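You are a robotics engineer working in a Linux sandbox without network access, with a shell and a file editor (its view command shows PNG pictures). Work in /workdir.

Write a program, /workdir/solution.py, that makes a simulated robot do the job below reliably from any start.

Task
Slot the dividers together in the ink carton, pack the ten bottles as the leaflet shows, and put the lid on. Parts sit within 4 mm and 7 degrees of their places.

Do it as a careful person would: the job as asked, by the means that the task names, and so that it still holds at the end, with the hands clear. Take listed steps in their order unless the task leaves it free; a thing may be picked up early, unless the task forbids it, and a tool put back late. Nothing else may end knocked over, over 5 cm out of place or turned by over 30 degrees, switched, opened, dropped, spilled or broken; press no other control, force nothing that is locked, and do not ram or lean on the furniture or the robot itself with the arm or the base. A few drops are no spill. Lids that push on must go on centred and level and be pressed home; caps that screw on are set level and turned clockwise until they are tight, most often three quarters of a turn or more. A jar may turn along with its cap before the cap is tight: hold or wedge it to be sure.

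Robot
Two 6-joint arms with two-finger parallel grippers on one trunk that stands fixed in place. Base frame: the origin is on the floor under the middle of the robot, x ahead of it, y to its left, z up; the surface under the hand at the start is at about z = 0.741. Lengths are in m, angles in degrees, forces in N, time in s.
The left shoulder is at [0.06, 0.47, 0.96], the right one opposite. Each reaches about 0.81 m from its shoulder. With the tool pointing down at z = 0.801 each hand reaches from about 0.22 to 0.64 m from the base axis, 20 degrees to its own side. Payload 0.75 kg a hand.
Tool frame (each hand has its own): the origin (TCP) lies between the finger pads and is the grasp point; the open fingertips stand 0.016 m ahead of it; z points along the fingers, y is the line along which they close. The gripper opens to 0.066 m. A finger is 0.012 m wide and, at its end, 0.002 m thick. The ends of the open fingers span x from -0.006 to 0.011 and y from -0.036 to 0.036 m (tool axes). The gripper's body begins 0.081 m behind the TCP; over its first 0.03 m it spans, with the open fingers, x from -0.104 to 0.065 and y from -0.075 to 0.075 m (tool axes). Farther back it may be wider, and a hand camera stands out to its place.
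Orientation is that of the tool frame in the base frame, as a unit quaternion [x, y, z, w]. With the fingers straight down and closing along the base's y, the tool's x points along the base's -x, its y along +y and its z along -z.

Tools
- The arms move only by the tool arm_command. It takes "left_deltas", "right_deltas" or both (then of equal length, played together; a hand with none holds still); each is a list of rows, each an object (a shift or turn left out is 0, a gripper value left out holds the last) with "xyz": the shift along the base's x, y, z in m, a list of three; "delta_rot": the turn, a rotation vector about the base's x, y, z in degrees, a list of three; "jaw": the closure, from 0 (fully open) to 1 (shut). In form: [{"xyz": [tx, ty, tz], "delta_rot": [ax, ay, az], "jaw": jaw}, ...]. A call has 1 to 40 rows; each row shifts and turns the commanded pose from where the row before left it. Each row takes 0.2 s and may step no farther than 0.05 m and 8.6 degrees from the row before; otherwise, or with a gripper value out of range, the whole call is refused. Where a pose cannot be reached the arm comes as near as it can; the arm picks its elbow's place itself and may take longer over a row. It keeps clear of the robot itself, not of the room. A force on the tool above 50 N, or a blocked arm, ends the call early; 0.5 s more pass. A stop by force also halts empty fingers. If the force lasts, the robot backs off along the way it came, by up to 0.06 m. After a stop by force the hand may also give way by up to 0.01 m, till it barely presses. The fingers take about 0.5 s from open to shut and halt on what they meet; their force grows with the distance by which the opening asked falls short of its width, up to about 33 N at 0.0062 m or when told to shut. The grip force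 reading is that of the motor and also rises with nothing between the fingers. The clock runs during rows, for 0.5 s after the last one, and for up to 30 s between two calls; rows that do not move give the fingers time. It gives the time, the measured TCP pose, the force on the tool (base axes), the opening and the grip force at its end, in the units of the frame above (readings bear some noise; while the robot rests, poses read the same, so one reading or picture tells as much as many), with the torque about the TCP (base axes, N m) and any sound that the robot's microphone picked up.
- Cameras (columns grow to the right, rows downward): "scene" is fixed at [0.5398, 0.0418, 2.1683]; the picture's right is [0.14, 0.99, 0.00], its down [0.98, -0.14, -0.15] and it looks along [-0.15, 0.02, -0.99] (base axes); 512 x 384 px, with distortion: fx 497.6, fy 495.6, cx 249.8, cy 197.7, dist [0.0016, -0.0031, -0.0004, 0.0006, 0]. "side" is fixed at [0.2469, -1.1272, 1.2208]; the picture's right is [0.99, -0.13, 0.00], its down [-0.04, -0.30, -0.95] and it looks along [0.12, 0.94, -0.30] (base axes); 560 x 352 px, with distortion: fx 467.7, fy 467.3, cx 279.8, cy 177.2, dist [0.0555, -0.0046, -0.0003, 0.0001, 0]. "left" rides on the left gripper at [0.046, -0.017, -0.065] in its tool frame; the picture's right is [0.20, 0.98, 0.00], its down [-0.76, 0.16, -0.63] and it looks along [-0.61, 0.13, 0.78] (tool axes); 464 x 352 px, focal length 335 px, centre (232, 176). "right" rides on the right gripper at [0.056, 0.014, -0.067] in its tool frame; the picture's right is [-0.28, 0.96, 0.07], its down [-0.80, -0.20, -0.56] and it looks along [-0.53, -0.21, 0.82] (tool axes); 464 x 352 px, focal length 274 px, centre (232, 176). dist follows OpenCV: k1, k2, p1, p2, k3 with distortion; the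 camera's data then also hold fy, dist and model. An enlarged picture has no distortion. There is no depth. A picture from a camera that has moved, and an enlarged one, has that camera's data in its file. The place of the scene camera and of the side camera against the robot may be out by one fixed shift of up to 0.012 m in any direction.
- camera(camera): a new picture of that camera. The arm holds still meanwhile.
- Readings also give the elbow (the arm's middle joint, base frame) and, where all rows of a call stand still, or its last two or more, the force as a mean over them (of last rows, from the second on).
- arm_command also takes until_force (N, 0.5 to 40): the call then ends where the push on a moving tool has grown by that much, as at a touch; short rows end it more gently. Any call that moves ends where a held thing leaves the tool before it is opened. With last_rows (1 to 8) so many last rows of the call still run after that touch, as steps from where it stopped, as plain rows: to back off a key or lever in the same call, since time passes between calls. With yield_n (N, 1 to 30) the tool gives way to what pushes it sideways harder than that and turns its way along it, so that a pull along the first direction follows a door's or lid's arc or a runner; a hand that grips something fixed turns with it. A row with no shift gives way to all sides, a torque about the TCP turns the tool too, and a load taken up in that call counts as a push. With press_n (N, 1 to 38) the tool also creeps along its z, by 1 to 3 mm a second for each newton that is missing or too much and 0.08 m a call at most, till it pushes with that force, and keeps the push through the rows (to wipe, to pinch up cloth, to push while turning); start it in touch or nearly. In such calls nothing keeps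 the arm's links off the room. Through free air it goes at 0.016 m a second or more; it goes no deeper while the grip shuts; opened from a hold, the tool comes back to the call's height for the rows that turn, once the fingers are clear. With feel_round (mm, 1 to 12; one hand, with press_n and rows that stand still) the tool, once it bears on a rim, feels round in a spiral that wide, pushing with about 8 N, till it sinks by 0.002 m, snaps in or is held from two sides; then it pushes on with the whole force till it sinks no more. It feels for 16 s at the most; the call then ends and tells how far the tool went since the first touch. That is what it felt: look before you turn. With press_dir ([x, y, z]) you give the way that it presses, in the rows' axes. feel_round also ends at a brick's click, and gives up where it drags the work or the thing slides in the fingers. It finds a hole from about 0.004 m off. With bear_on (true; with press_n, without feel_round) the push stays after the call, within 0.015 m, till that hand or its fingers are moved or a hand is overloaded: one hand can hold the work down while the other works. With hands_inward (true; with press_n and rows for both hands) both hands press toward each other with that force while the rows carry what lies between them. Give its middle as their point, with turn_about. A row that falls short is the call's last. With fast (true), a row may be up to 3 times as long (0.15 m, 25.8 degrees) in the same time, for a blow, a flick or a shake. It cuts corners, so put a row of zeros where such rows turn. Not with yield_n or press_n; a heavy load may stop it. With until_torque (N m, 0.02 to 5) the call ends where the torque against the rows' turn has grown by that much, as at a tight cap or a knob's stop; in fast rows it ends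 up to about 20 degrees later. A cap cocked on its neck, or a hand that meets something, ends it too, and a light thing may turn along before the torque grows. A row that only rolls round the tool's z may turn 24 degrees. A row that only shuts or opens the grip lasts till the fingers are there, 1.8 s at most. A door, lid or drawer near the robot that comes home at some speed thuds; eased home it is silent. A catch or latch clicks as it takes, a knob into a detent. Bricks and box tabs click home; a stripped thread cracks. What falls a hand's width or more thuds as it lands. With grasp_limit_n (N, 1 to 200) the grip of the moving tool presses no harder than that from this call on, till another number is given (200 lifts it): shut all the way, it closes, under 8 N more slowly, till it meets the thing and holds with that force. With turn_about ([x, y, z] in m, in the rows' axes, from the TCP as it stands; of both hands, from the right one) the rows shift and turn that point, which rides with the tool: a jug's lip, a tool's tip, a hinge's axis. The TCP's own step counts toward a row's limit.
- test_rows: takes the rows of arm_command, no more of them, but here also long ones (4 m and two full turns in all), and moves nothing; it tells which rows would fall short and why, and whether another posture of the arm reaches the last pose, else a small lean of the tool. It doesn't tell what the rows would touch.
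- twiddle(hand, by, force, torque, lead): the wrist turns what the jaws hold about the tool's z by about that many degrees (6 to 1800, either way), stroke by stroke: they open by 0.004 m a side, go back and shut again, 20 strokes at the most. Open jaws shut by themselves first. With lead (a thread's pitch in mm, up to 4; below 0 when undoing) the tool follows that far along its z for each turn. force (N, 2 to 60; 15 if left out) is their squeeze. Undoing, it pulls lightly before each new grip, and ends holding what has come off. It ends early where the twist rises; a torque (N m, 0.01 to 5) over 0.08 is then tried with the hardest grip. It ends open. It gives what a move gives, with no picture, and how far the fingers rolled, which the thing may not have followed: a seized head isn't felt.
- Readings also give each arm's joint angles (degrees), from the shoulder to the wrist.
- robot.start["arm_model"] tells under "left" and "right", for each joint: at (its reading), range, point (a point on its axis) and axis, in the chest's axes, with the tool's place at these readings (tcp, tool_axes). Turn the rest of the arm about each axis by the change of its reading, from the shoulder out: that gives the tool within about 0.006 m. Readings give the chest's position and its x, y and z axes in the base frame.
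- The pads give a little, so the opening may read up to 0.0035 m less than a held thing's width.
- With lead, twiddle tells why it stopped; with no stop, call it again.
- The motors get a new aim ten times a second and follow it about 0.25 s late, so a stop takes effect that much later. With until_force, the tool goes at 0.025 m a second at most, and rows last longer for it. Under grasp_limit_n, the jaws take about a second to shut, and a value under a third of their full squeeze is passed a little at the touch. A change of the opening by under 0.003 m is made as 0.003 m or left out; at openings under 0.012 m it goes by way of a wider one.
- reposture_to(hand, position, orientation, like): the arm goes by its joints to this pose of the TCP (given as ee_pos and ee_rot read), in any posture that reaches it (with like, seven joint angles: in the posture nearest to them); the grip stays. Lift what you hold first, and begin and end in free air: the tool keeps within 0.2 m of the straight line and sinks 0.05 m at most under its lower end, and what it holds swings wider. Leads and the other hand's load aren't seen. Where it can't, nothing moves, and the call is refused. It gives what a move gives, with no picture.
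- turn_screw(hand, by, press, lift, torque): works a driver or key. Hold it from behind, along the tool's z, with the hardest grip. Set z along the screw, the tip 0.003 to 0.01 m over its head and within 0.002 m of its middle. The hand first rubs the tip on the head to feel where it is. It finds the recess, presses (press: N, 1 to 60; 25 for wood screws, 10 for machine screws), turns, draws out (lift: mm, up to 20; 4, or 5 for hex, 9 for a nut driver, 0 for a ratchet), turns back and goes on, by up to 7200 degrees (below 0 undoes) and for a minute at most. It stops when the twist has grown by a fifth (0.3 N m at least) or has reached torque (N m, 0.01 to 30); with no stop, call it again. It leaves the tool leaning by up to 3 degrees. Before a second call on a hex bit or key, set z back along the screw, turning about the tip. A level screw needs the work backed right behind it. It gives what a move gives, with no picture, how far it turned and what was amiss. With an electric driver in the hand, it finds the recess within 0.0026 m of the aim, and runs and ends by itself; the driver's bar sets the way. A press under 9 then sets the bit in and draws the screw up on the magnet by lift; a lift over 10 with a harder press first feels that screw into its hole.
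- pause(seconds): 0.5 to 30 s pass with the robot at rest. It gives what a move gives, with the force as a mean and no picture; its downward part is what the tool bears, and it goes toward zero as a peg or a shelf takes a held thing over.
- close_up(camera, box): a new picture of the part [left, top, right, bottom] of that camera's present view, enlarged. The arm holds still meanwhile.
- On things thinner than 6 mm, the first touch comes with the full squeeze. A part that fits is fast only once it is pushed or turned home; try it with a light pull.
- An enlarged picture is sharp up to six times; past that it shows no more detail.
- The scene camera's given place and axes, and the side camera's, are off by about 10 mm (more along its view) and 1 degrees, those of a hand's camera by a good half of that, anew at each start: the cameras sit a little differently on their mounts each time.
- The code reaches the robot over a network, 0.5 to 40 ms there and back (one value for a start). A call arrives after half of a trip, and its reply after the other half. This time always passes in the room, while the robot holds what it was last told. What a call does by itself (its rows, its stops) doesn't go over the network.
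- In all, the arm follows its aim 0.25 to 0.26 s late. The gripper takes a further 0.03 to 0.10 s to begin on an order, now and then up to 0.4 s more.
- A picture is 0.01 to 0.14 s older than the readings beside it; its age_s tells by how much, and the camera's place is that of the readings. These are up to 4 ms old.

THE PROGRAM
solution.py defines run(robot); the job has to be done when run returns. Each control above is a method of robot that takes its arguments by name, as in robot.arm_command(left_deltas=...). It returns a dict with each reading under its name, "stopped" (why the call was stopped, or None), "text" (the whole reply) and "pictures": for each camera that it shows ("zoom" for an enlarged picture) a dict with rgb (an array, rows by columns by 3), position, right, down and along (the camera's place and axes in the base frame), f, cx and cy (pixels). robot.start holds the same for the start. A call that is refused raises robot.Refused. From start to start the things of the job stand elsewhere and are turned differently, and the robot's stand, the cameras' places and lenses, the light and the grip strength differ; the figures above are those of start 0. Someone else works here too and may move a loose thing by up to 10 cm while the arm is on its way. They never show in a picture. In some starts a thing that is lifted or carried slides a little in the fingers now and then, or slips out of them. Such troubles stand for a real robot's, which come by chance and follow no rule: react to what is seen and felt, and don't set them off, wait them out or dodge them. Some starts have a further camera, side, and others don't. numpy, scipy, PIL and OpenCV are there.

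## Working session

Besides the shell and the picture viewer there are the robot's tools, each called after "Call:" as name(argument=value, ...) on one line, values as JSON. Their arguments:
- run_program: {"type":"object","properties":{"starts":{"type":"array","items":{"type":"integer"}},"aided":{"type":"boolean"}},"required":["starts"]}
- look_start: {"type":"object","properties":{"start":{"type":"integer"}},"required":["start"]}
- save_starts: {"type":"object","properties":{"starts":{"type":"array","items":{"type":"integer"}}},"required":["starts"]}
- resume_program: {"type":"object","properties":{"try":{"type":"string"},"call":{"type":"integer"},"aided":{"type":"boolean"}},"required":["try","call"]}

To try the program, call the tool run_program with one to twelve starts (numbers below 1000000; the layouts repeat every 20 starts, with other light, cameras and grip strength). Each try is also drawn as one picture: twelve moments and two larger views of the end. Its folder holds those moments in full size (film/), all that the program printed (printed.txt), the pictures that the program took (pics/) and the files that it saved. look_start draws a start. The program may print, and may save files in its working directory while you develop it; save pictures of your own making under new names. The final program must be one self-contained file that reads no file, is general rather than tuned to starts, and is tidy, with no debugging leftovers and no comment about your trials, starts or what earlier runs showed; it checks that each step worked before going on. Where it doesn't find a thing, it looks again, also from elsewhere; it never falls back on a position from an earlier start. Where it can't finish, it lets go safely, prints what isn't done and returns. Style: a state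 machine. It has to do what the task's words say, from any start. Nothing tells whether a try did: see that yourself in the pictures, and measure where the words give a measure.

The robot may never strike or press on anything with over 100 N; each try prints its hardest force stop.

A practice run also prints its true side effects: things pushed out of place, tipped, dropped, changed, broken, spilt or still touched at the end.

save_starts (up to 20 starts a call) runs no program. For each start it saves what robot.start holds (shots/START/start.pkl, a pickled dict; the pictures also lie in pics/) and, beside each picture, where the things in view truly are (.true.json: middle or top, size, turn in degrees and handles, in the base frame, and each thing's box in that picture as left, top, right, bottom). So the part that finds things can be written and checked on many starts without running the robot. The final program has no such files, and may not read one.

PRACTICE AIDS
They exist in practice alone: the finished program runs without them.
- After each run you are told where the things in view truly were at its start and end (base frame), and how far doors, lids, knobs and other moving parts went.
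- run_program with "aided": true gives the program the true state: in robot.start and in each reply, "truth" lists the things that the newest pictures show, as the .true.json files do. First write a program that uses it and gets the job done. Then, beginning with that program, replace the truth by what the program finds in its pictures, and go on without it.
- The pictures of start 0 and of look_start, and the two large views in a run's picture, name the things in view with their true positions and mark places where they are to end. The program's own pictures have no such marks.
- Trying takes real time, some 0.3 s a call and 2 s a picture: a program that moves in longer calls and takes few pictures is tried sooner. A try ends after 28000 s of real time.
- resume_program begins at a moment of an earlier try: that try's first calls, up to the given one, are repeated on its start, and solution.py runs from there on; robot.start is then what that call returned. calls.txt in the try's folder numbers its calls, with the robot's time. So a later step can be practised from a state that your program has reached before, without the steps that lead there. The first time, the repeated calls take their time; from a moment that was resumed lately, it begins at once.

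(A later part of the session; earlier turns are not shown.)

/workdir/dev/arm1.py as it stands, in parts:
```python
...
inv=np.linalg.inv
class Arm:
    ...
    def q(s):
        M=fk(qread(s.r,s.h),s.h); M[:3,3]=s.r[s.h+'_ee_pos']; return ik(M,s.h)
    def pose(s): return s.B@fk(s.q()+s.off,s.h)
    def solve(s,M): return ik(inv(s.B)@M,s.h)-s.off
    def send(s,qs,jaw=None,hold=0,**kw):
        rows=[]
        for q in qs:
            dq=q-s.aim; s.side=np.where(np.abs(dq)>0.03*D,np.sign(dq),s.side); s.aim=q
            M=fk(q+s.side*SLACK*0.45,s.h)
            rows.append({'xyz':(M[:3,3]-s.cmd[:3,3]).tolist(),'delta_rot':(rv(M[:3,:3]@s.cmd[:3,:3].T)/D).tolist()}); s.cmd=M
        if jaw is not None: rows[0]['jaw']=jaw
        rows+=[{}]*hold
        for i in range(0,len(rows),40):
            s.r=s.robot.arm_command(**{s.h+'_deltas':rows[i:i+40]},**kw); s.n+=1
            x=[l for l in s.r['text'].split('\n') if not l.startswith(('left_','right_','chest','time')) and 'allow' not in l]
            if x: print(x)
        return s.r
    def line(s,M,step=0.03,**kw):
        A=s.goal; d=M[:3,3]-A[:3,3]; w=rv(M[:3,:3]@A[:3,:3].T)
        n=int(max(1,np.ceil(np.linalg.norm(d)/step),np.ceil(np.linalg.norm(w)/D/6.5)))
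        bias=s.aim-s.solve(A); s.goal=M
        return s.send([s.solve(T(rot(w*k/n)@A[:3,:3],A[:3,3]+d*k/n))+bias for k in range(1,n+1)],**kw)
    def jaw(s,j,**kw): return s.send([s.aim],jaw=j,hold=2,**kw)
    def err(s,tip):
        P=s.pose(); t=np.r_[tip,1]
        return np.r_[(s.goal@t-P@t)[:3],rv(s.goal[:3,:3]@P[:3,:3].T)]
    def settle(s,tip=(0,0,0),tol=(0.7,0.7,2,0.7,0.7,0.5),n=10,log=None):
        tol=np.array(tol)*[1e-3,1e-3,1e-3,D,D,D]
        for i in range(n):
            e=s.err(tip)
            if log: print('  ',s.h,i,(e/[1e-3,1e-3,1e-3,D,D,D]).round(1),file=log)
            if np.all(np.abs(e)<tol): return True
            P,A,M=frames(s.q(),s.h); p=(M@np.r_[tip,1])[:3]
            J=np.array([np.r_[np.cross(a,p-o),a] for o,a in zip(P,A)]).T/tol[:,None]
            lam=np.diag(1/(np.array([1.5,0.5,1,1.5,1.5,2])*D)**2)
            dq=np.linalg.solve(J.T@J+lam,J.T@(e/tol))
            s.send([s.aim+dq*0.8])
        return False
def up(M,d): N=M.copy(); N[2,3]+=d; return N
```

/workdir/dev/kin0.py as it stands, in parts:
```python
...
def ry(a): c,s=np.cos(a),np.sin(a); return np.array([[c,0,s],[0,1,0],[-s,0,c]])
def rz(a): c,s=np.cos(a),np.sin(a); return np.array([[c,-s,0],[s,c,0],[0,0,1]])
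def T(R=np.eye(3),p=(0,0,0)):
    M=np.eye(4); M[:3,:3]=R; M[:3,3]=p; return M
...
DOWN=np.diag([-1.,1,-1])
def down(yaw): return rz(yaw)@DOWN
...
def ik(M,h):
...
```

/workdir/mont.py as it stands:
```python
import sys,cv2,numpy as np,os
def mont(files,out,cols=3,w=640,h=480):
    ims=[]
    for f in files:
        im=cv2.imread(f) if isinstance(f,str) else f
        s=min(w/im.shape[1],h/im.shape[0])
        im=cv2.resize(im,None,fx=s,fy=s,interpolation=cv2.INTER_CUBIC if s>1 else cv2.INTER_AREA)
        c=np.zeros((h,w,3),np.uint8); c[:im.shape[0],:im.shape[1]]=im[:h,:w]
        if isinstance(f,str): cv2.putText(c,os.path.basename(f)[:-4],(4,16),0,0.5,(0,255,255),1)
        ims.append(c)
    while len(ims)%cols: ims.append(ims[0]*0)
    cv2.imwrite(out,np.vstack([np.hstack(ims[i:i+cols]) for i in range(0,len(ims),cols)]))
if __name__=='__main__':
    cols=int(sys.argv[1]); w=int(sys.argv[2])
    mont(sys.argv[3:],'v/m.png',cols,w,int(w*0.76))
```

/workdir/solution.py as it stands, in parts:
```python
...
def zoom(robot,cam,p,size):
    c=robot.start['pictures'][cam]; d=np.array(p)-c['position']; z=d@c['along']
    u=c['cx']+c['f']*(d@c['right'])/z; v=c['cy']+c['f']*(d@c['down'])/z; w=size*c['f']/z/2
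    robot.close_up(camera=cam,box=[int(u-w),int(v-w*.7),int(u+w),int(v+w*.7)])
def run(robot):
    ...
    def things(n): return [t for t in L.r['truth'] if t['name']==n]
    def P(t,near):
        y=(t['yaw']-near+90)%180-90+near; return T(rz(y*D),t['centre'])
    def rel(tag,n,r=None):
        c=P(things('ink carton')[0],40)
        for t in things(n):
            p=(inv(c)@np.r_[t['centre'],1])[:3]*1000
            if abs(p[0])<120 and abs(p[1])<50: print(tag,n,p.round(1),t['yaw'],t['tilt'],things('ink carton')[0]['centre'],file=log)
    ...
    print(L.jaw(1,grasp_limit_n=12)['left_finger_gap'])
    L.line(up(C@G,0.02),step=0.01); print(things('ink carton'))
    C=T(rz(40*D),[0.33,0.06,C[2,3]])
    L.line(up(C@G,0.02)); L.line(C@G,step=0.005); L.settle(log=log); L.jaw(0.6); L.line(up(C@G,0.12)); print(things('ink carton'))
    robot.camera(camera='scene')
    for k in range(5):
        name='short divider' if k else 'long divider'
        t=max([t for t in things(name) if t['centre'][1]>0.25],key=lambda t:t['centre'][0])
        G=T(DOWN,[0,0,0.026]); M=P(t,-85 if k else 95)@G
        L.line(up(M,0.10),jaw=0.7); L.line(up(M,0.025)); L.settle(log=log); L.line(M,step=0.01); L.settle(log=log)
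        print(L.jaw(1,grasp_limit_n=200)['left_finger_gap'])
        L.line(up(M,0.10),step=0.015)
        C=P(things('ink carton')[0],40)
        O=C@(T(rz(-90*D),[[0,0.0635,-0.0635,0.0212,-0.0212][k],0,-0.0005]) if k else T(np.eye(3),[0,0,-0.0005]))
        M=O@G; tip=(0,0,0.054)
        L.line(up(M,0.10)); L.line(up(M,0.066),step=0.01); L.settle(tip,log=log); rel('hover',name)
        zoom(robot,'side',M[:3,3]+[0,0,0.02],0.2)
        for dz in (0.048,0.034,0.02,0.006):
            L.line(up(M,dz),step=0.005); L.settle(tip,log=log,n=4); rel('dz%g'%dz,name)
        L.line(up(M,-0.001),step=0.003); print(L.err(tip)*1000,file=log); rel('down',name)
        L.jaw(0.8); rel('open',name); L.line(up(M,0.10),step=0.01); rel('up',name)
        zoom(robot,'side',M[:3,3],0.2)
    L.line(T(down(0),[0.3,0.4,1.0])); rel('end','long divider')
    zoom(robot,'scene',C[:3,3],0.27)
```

View /workdir/v/m.png

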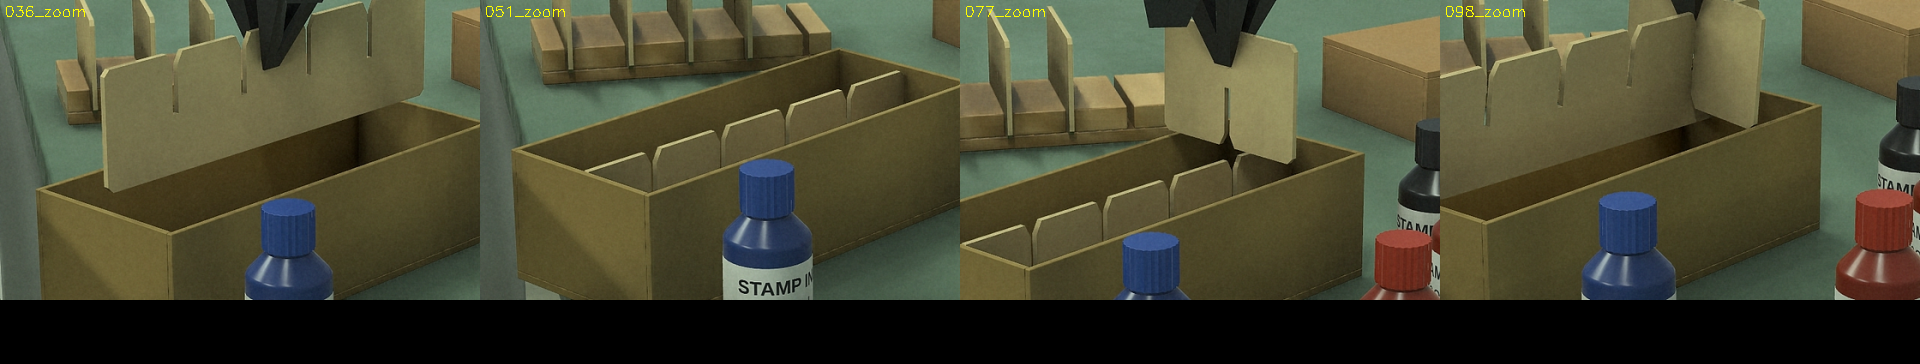

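```bash
cd /workdir && python3 - <<'E'
import re
s=open('dev/arm1.py').read()
s=s.replace("if x: print(x)","if x: print(x)\n            if s.r['stopped']: raise RuntimeError('stop')")
s=s.replace("bias=s.aim-s.solve(A); s.goal=M","s.goal=M; bias=s.aim-s.q() if free else s.aim-s.solve(A)")
s=s.replace("def line(s,M,step=0.03,**kw):\n        A=s.goal;","def line(s,M,step=0.03,free=True,**kw):\n        A=s.pose() if free else s.goal;")
s=s.replace("            if np.all(np.abs(e)<tol)","            if np.linalg.norm(e[:3])>0.02: raise RuntimeError('blocked')\n            e[2]=0\n            if np.all(np.abs(e)<tol)")
s=s.replace("[1.5,0.5,1,1.5,1.5,2]","[1.5,0.01,1,1.5,1.5,2]")
open('dev/arm1.py','w').write(s)
s=open('solution.py').read()
s=s.replace("G=T(DOWN,[0,0,0.026])","G=T(DOWN,[-0.02 if k else 0,0,0.026])")
s=s.replace("for dz in (0.048,0.034,0.02,0.006)","for dz in (0.048,0.034,0.012)")
s=s.replace("    L.line(T(down(0),[0.3,0.4,1.0])); rel('end','long divider')\n    zoom(robot,'scene',C[:3,3],0.27)\n","""    L.line(T(rz(-0.9)@ry(-0.3)@DOWN,[0.27,0.17,0.88]),jaw=0); rel('end','long divider')
    robot.camera(camera='left')
    zoom(robot,'scene',C[:3,3],0.27)
    for k,near in enumerate(([0.32,-0.075],[0.33,-0.295],[0.42,-0.086])):
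        t=min(things('ink bottle'),key=lambda t:np.linalg.norm(np.array(t['centre'][:2])-near))
        az=lambda p: np.arctan2(p[1]+0.47,p[0]-0.06)
        G=T(ry(-15*D)@DOWN,[0,0,0.042-0.003]); M=T(rz(az(t['centre'])),t['centre'])@G; tip=(inv(G)@[0,0,-0.042,1])[:3]
        R.line(up(M,0.10),jaw=0.3); R.line(up(M,0.03)); R.settle(log=log); robot.camera(camera='right'); R.line(M,step=0.01); R.settle(log=log)
        print(R.jaw(1)['right_finger_gap'])
        R.line(up(M,0.11),step=0.02); L.r=R.r
        C=P(things('ink carton')[0],40); p=(C@[[-0.085,-0.085,-0.0425][k],[0.022,-0.022,0.022][k],0.0135,1])[:3]
        M=T(rz(az(p)),p)@G
        R.line(up(M,0.11)); R.line(up(M,0.08)); R.line(up(M,0.066),step=0.01); R.settle(tip,log=log); L.r=R.r; rel('hover','ink bottle')
        robot.camera(camera='right'); robot.camera(camera='left')
        zoom(robot,'side',M[:3,3]+[0,0,0.02],0.2); robot.camera(camera='scene')
        R.line(up(M,0.045),step=0.005); R.settle(tip,log=log,n=2); L.r=R.r; rel('in','ink bottle')
        R.line(up(M,0),step=0.005); print(R.err(tip)*1000,file=log)
        R.jaw(0.5); R.line(up(M,0.10),step=0.01); L.r=R.r; rel('up','ink bottle')
    R.line(T(rz(0.9)@ry(-0.4)@DOWN,[0.25,-0.15,0.88]),jaw=0)
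    L.line(T(down(0),[0.3,0.6,1.0]))
    zoom(robot,'side',[0.6,0.38,0.78],0.25); print(robot.pause(seconds=0.5)['truth'],file=log)
    zoom(robot,'scene',[0.6,0.38,0.78],0.25); print(robot.pause(seconds=0.5)['truth'],file=log)
""")
s=s.replace("zoom(robot,'side',M[:3,3],0.2)\n","zoom(robot,'side',M[:3,3],0.2); L.r['truth']=robot.camera(camera='scene')['truth']\n").replace("    for k,near","    L.r['truth']=robot.camera(camera='scene')['truth']\n    for k,near")
s=s.replace("rel('hover',name)\n","rel('hover',name); robot.camera(camera='left')\n")
open('solution.py','w').write(s)
E
```

```text
(no output)
```

Call:
run_program(starts=[47], aided=true)

```text
start 47: the program crashed; ended at 251 s after 242 calls; force stops 0; side effects: ic ink is still touched; picture: runs/009_start47/film.png
truly, at the start (base frame, m): ink carton middle [0.384, 0.141, 0.779], turned -176.0 degrees; long divider middle [0.392, 0.364, 0.784], turned 95.0 degrees; short divider middle [0.253, 0.353, 0.784], turned -85.0 degrees; short divider middle [0.288, 0.356, 0.784], turned 95.0 degrees; short divider middle [0.323, 0.359, 0.784], turned 95.0 degrees; short divider middle [0.358, 0.361, 0.784], turned 95.0 degrees; ink bottle middle [0.601, -0.27, 0.79], turned 102.0 degrees; ink bottle middle [0.472, 0.0, 0.79], turned -147.0 degrees; ink bottle middle [0.472, 0.065, 0.79], turned -117.0 degrees; ink bottle middle [0.321, -0.075, 0.79], turned 113.0 degrees; ink bottle middle [0.453, -0.174, 0.79], turned -71.0 degrees; ink bottle middle [0.42, -0.086, 0.79], turned -148.0 degrees; ink bottle middle [0.448, -0.339, 0.79], turned -113.0 degrees; ink bottle middle [0.426, -0.46, 0.79], turned -124.0 degrees; ink bottle middle [0.33, -0.295, 0.79], turned -139.0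 degrees; ink bottle middle [0.573, -0.164, 0.79], turned -62.0 degrees
truly, at the end (base frame, m): ink carton middle [0.33, 0.056, 0.779], turned -140.0 degrees; long divider middle [0.33, 0.056, 0.78], turned 40.0 degrees; short divider middle [0.313, 0.043, 0.78], turned -51.0 degrees; short divider middle [0.346, 0.07, 0.78], turned 130.0 degrees; short divider middle [0.28, 0.015, 0.78], turned 132.0 degrees; short divider middle [0.379, 0.097, 0.78], turned 130.0 degrees; ink bottle middle [0.601, -0.27, 0.79], turned 102.0 degrees; ink bottle middle [0.472, 0.0, 0.79], turned -147.0 degrees; ink bottle middle [0.472, 0.065, 0.79], turned -117.0 degrees; ink bottle middle [0.251, 0.018, 0.793], turned 124.0 degrees; ink bottle middle [0.453, -0.174, 0.79], turned -71.0 degrees; ink bottle middle [0.286, 0.055, 0.864], turned -129.0 degrees; ink bottle middle [0.448, -0.339, 0.79], turned -113.0 degrees; ink bottle middle [0.426, -0.46, 0.79], turned -124.0 degrees; ink bottle middle [0.279, -0.013, 0.793], turned -108.0 degrees; ink bottle middle [0.573, -0.164, 0.79], turned -62.0 degrees
0.0025
[{'name': 'ink carton', 'centre': [0.381, 0.144, 0.79], 'size': [0.218, 0.089, 0.062], 'yaw': -176.0, 'tilt': 1, 'foot_top_z': [0.757, 0.823]}]
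[{'name': 'ink carton', 'centre': [0.328, 0.059, 0.779], 'size': [0.218, 0.089, 0.062], 'yaw': -141.0, 'tilt': 0, 'foot_top_z': [0.748, 0.81]}]
0.0017
0.002
0.002
0.002
0.002
0.0209
0.0209
0.0209
Traceback (most recent call last):
  File "solution.py", line 60, in run
    R.line(up(M,0.045),step=0.005); R.settle(tip,log=log,n=2); L.r=R.r; rel('in','ink bottle')
                                    ~~~~~~~~^^^^^^^^^^^^^^^^^
  File "/workdir/dev/arm1.py", line 43, in settle
    if np.linalg.norm(e[:3])>0.02: raise RuntimeError('blocked')
                                   ^^^^^^^^^^^^^^^^^^^^^^^^^^^^^
RuntimeError: blocked
```

```bash
cd /workdir && grep -v -e "^   " -e "^dz" -e "^open" runs/009*/log.txt | cut -c1-700 | awk '!s[$0]++' | tail -42; grep right runs/009*/log.txt | head -30; python3 mont.py 5 384 $(ls runs/009*/pics/*.png | grep -v -e scene -e 000_ | tail -25)
```

```text
hover short divider [64.7  0.4  1. ] 129.0 0 [0.328, 0.058, 0.779]
[-1.40250058 -0.00919002 -4.54703301  4.49546861  3.23180663  0.4774983 ]
down short divider [-62.6   0.5   1. ] 128.0 0 [0.329, 0.057, 0.779]
down short divider [64.7  0.4  1. ] 129.0 0 [0.329, 0.057, 0.779]
up short divider [-62.6   1.6   1. ] 128.0 0 [0.329, 0.057, 0.779]
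up short divider [64.7 -0.7  1. ] 129.0 0 [0.329, 0.057, 0.779]
hover short divider [21.4 -1.  65. ] 129.0 1 [0.329, 0.057, 0.779]
hover short divider [-62.6   1.6   1. ] 128.0 0 [0.329, 0.057, 0.779]
hover short divider [64.7 -0.7  1. ] 129.0 0 [0.329, 0.057, 0.779]
[ 0.87062023 -0.5213344  -2.97687982  1.81939993 -0.03828052  0.41650143]
down short divider [20.5  1.1  1. ] 130.0 0 [0.329, 0.057, 0.779]
down short divider [-64.7   0.7   1. ] 129.0 2 [0.329, 0.057, 0.779]
down short divider [63.9 -0.1  1. ] 129.0 1 [0.329, 0.057, 0.779]
up short divider [21.3  0.4  1. ] 130.0 0 [0.329, 0.057, 0.779]
up short divider [-64.7   0.7   1. ] 129.0 2 [0.329, 0.057, 0.779]
up short divider [63.9 -0.1  1. ] 129.0 1 [0.329, 0.057, 0.779]
hover short divider [-21.4   1.   62. ] -50.0 0 [0.329, 0.057, 0.779]
hover short divider [21.3  0.4  1. ] 130.0 0 [0.329, 0.057, 0.779]
hover short divider [-64.7   0.7   1. ] 129.0 2 [0.329, 0.057, 0.779]
hover short divider [63.9 -0.1  1. ] 129.0 1 [0.329, 0.057, 0.779]
[-0.26981775  1.42900964 -4.56896655  6.7887746  -4.61419243  1.87745069]
down short divider [-22.8   0.8   1. ] -51.0 1 [0.33, 0.056, 0.779]
down short divider [19.8  0.3  1. ] 130.0 0 [0.33, 0.056, 0.779]
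down short divider [-64.7   0.7   1. ] 129.0 1 [0.33, 0.056, 0.779]
down short divider [63.9 -0.1  1. ] 130.0 0 [0.33, 0.056, 0.779]
up short divider [-22.8   0.8   1. ] -51.0 0 [0.33, 0.056, 0.779]
up short divider [19.8  0.3  1. ] 130.0 0 [0.33, 0.056, 0.779]
up short divider [-64.7   0.7   1. ] 129.0 1 [0.33, 0.056, 0.779]
up short divider [63.9 -0.1  1. ] 130.0 0 [0.33, 0.056, 0.779]
end long divider [-0.8  0.6  1. ] 40.0 0 [0.33, 0.056, 0.779]
hover ink bottle [-85.7  22.3  77. ] 125.0 0 [0.33, 0.056, 0.779]
in ink bottle [-84.9  21.7  58. ] 124.0 0 [0.33, 0.056, 0.779]
[ 0.58948292  0.27402345 -2.07577915  2.96409943 -3.15742972 -1.55002674]
up ink bottle [-84.9  21.7  14. ] 124.0 0 [0.33, 0.056, 0.779]
hover ink bottle [-84.9  21.7  14. ] 124.0 0 [0.33, 0.056, 0.779]
hover ink bottle [-83.9 -22.2  73. ] -108.0 0 [0.33, 0.056, 0.779]
in ink bottle [-84.9  21.7  14. ] 124.0 0 [0.33, 0.056, 0.779]
in ink bottle [-84.1 -20.8  59. ] -108.0 1 [0.33, 0.056, 0.779]
[ 0.76839159 -1.68639916 -2.27942078 -4.09372036  0.75864861  1.51483561]
up ink bottle [-83.4 -20.1  14. ] -108.0 0 [0.33, 0.056, 0.779]
hover ink bottle [-41.   22.7  94. ] -129.0 1 [0.33, 0.056, 0.779]
hover ink bottle [-83.4 -20.1  14. ] -108.0 0 [0.33, 0.056, 0.779]
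   right 0 [ 1.9 -1.  -1.3 -0.   0.3 -0.4]
   right 1 [ 1.4 -1.  -0.4 -0.2  0.1 -0.1]
   right 2 [ 0.2  0.5 -0.2  0.2  0.2 -0.2]
   right 0 [-0.8  0.5 -1.  -0.3  0.1 -0. ]
   right 1 [-0.5  1.3  0.1 -0.1 -0.1  0.1]
   right 2 [-0.7 -0.4 -0.7 -0.3  0.1  0.2]
   right 3 [ 0.1  0.1 -0.5 -0.1 -0.  -0.3]
   right 0 [ 0.6 -1.1  0.5 -0.4  0.1 -0.2]
   right 1 [ 0.6  0.5  1.8  0.  -0.  -0.3]
   right 0 [-0.3  0.2 -0.9 -0.2  0.2  0.2]
   right 0 [ 3.1  3.4 -0.6  0.2  0.   0.1]
   right 1 [ 1.5  1.4 -0.1 -0.2  0.3 -0.1]
   right 2 [ 1.  -0.4 -1.  -0.6  0.3 -0.2]
   right 3 [ 0.   0.2 -2.  -0.2  0.4 -0.1]
   right 0 [-0.8 -0.1 -1.2 -0.2  0.1  0.2]
   right 1 [ 0.1  0.6 -0.4  0.2 -0.3  0. ]
   right 0 [ 1.5 -1.1  1.1 -0.2 -0.  -0.1]
   right 1 [ 0.3  0.8  2.2  0.1 -0.  -0.2]
   right 2 [ 0.1  2.1  4.4  0.5 -0.1  0.1]
   right 3 [-0.2  0.3  4.9 -0.1 -0.   0.3]
   right 0 [-0.8 -1.  -4.3 -0.1  0.1  0.2]
   right 1 [ 0.2  0.8 -2.7  0.2 -0.1  0.1]
   right 0 [-2.7 -0.8 -2.2 -0.1 -0.1  0.1]
   right 1 [-0.9  1.1  1.4  0.3 -0.5  0.1]
   right 2 [ 0.   0.2  1.5  0.5 -0.2 -0.2]
   right 0 [-0.2 -0.7 -2.5 -0.2  0.3 -0.1]
   right 1 [ 1.4 -0.5 -1.4 -0.2 -0.2  0.2]
   right 2 [ 0.7  0.  -1.3  0.   0.  -0.3]
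   right 0 [ -1.5  -9.5 -14.6  -2.1   0.7  -0.3]
   right 1 [  1.   -3.7 -15.3  -0.8   0.3  -0.6]
```

View /workdir/v/m.png

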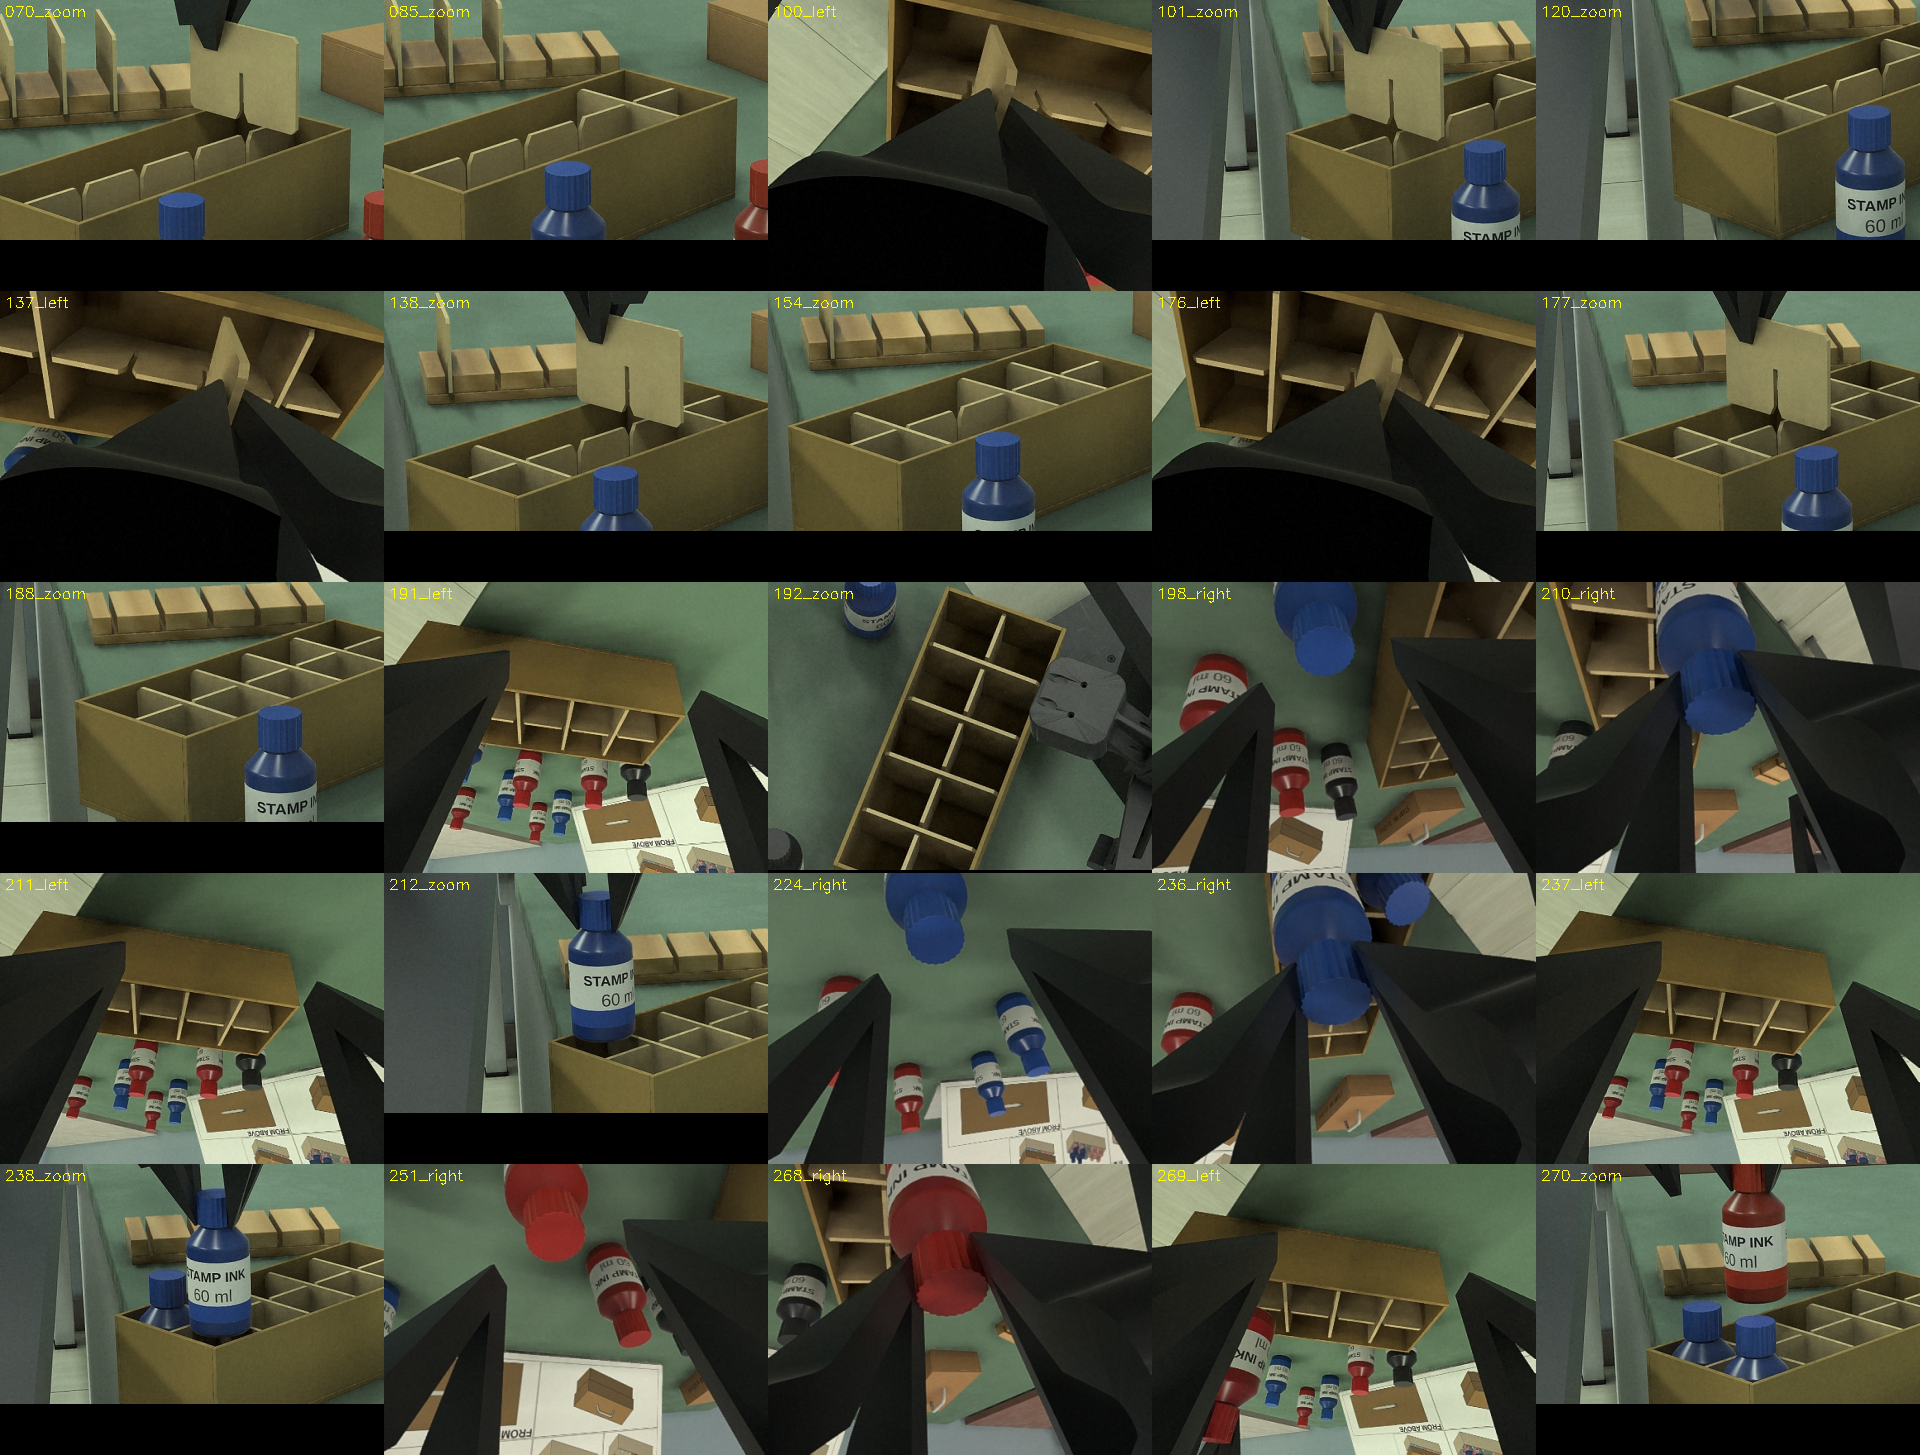

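```bash
cd /workdir && cp solution.py dev/exp_aided1.py && cat > solution.py <<'E'
import sys,pickle; sys.path.insert(0,'/workdir/dev')
from arm1 import *
def run(robot):
    L=Arm(robot,'left',[0]*6,[0]*3,[0]*2); R=Arm(robot,'right',[0]*6,[0]*3,[0]*2)
    for A,s in ((L,1),(R,-1)):
        q=ik(T(down(s*0.9),[0.22,s*0.68,1.03]),A.h); q0=A.aim
        A.send([q0+(q-q0)*k/22 for k in range(1,23)])
    pics=[]; r=robot.camera(camera='scene'); full=r['pictures']['scene']; things={}
    for j in range(3):
        for i in range(3):
            r=robot.close_up(camera='scene',box=[i*168,j*126,i*168+176,j*126+132]); pics.append(r['pictures']['zoom'])
            for t in r['truth']: things[(t['name'],tuple(t['centre']))]=t
    pickle.dump(dict(full=full,tiles=pics,truth=list(things.values()),cams=list(robot.start['pictures'])),open('survey.pkl','wb'))
E
```

```text
(no output)
```

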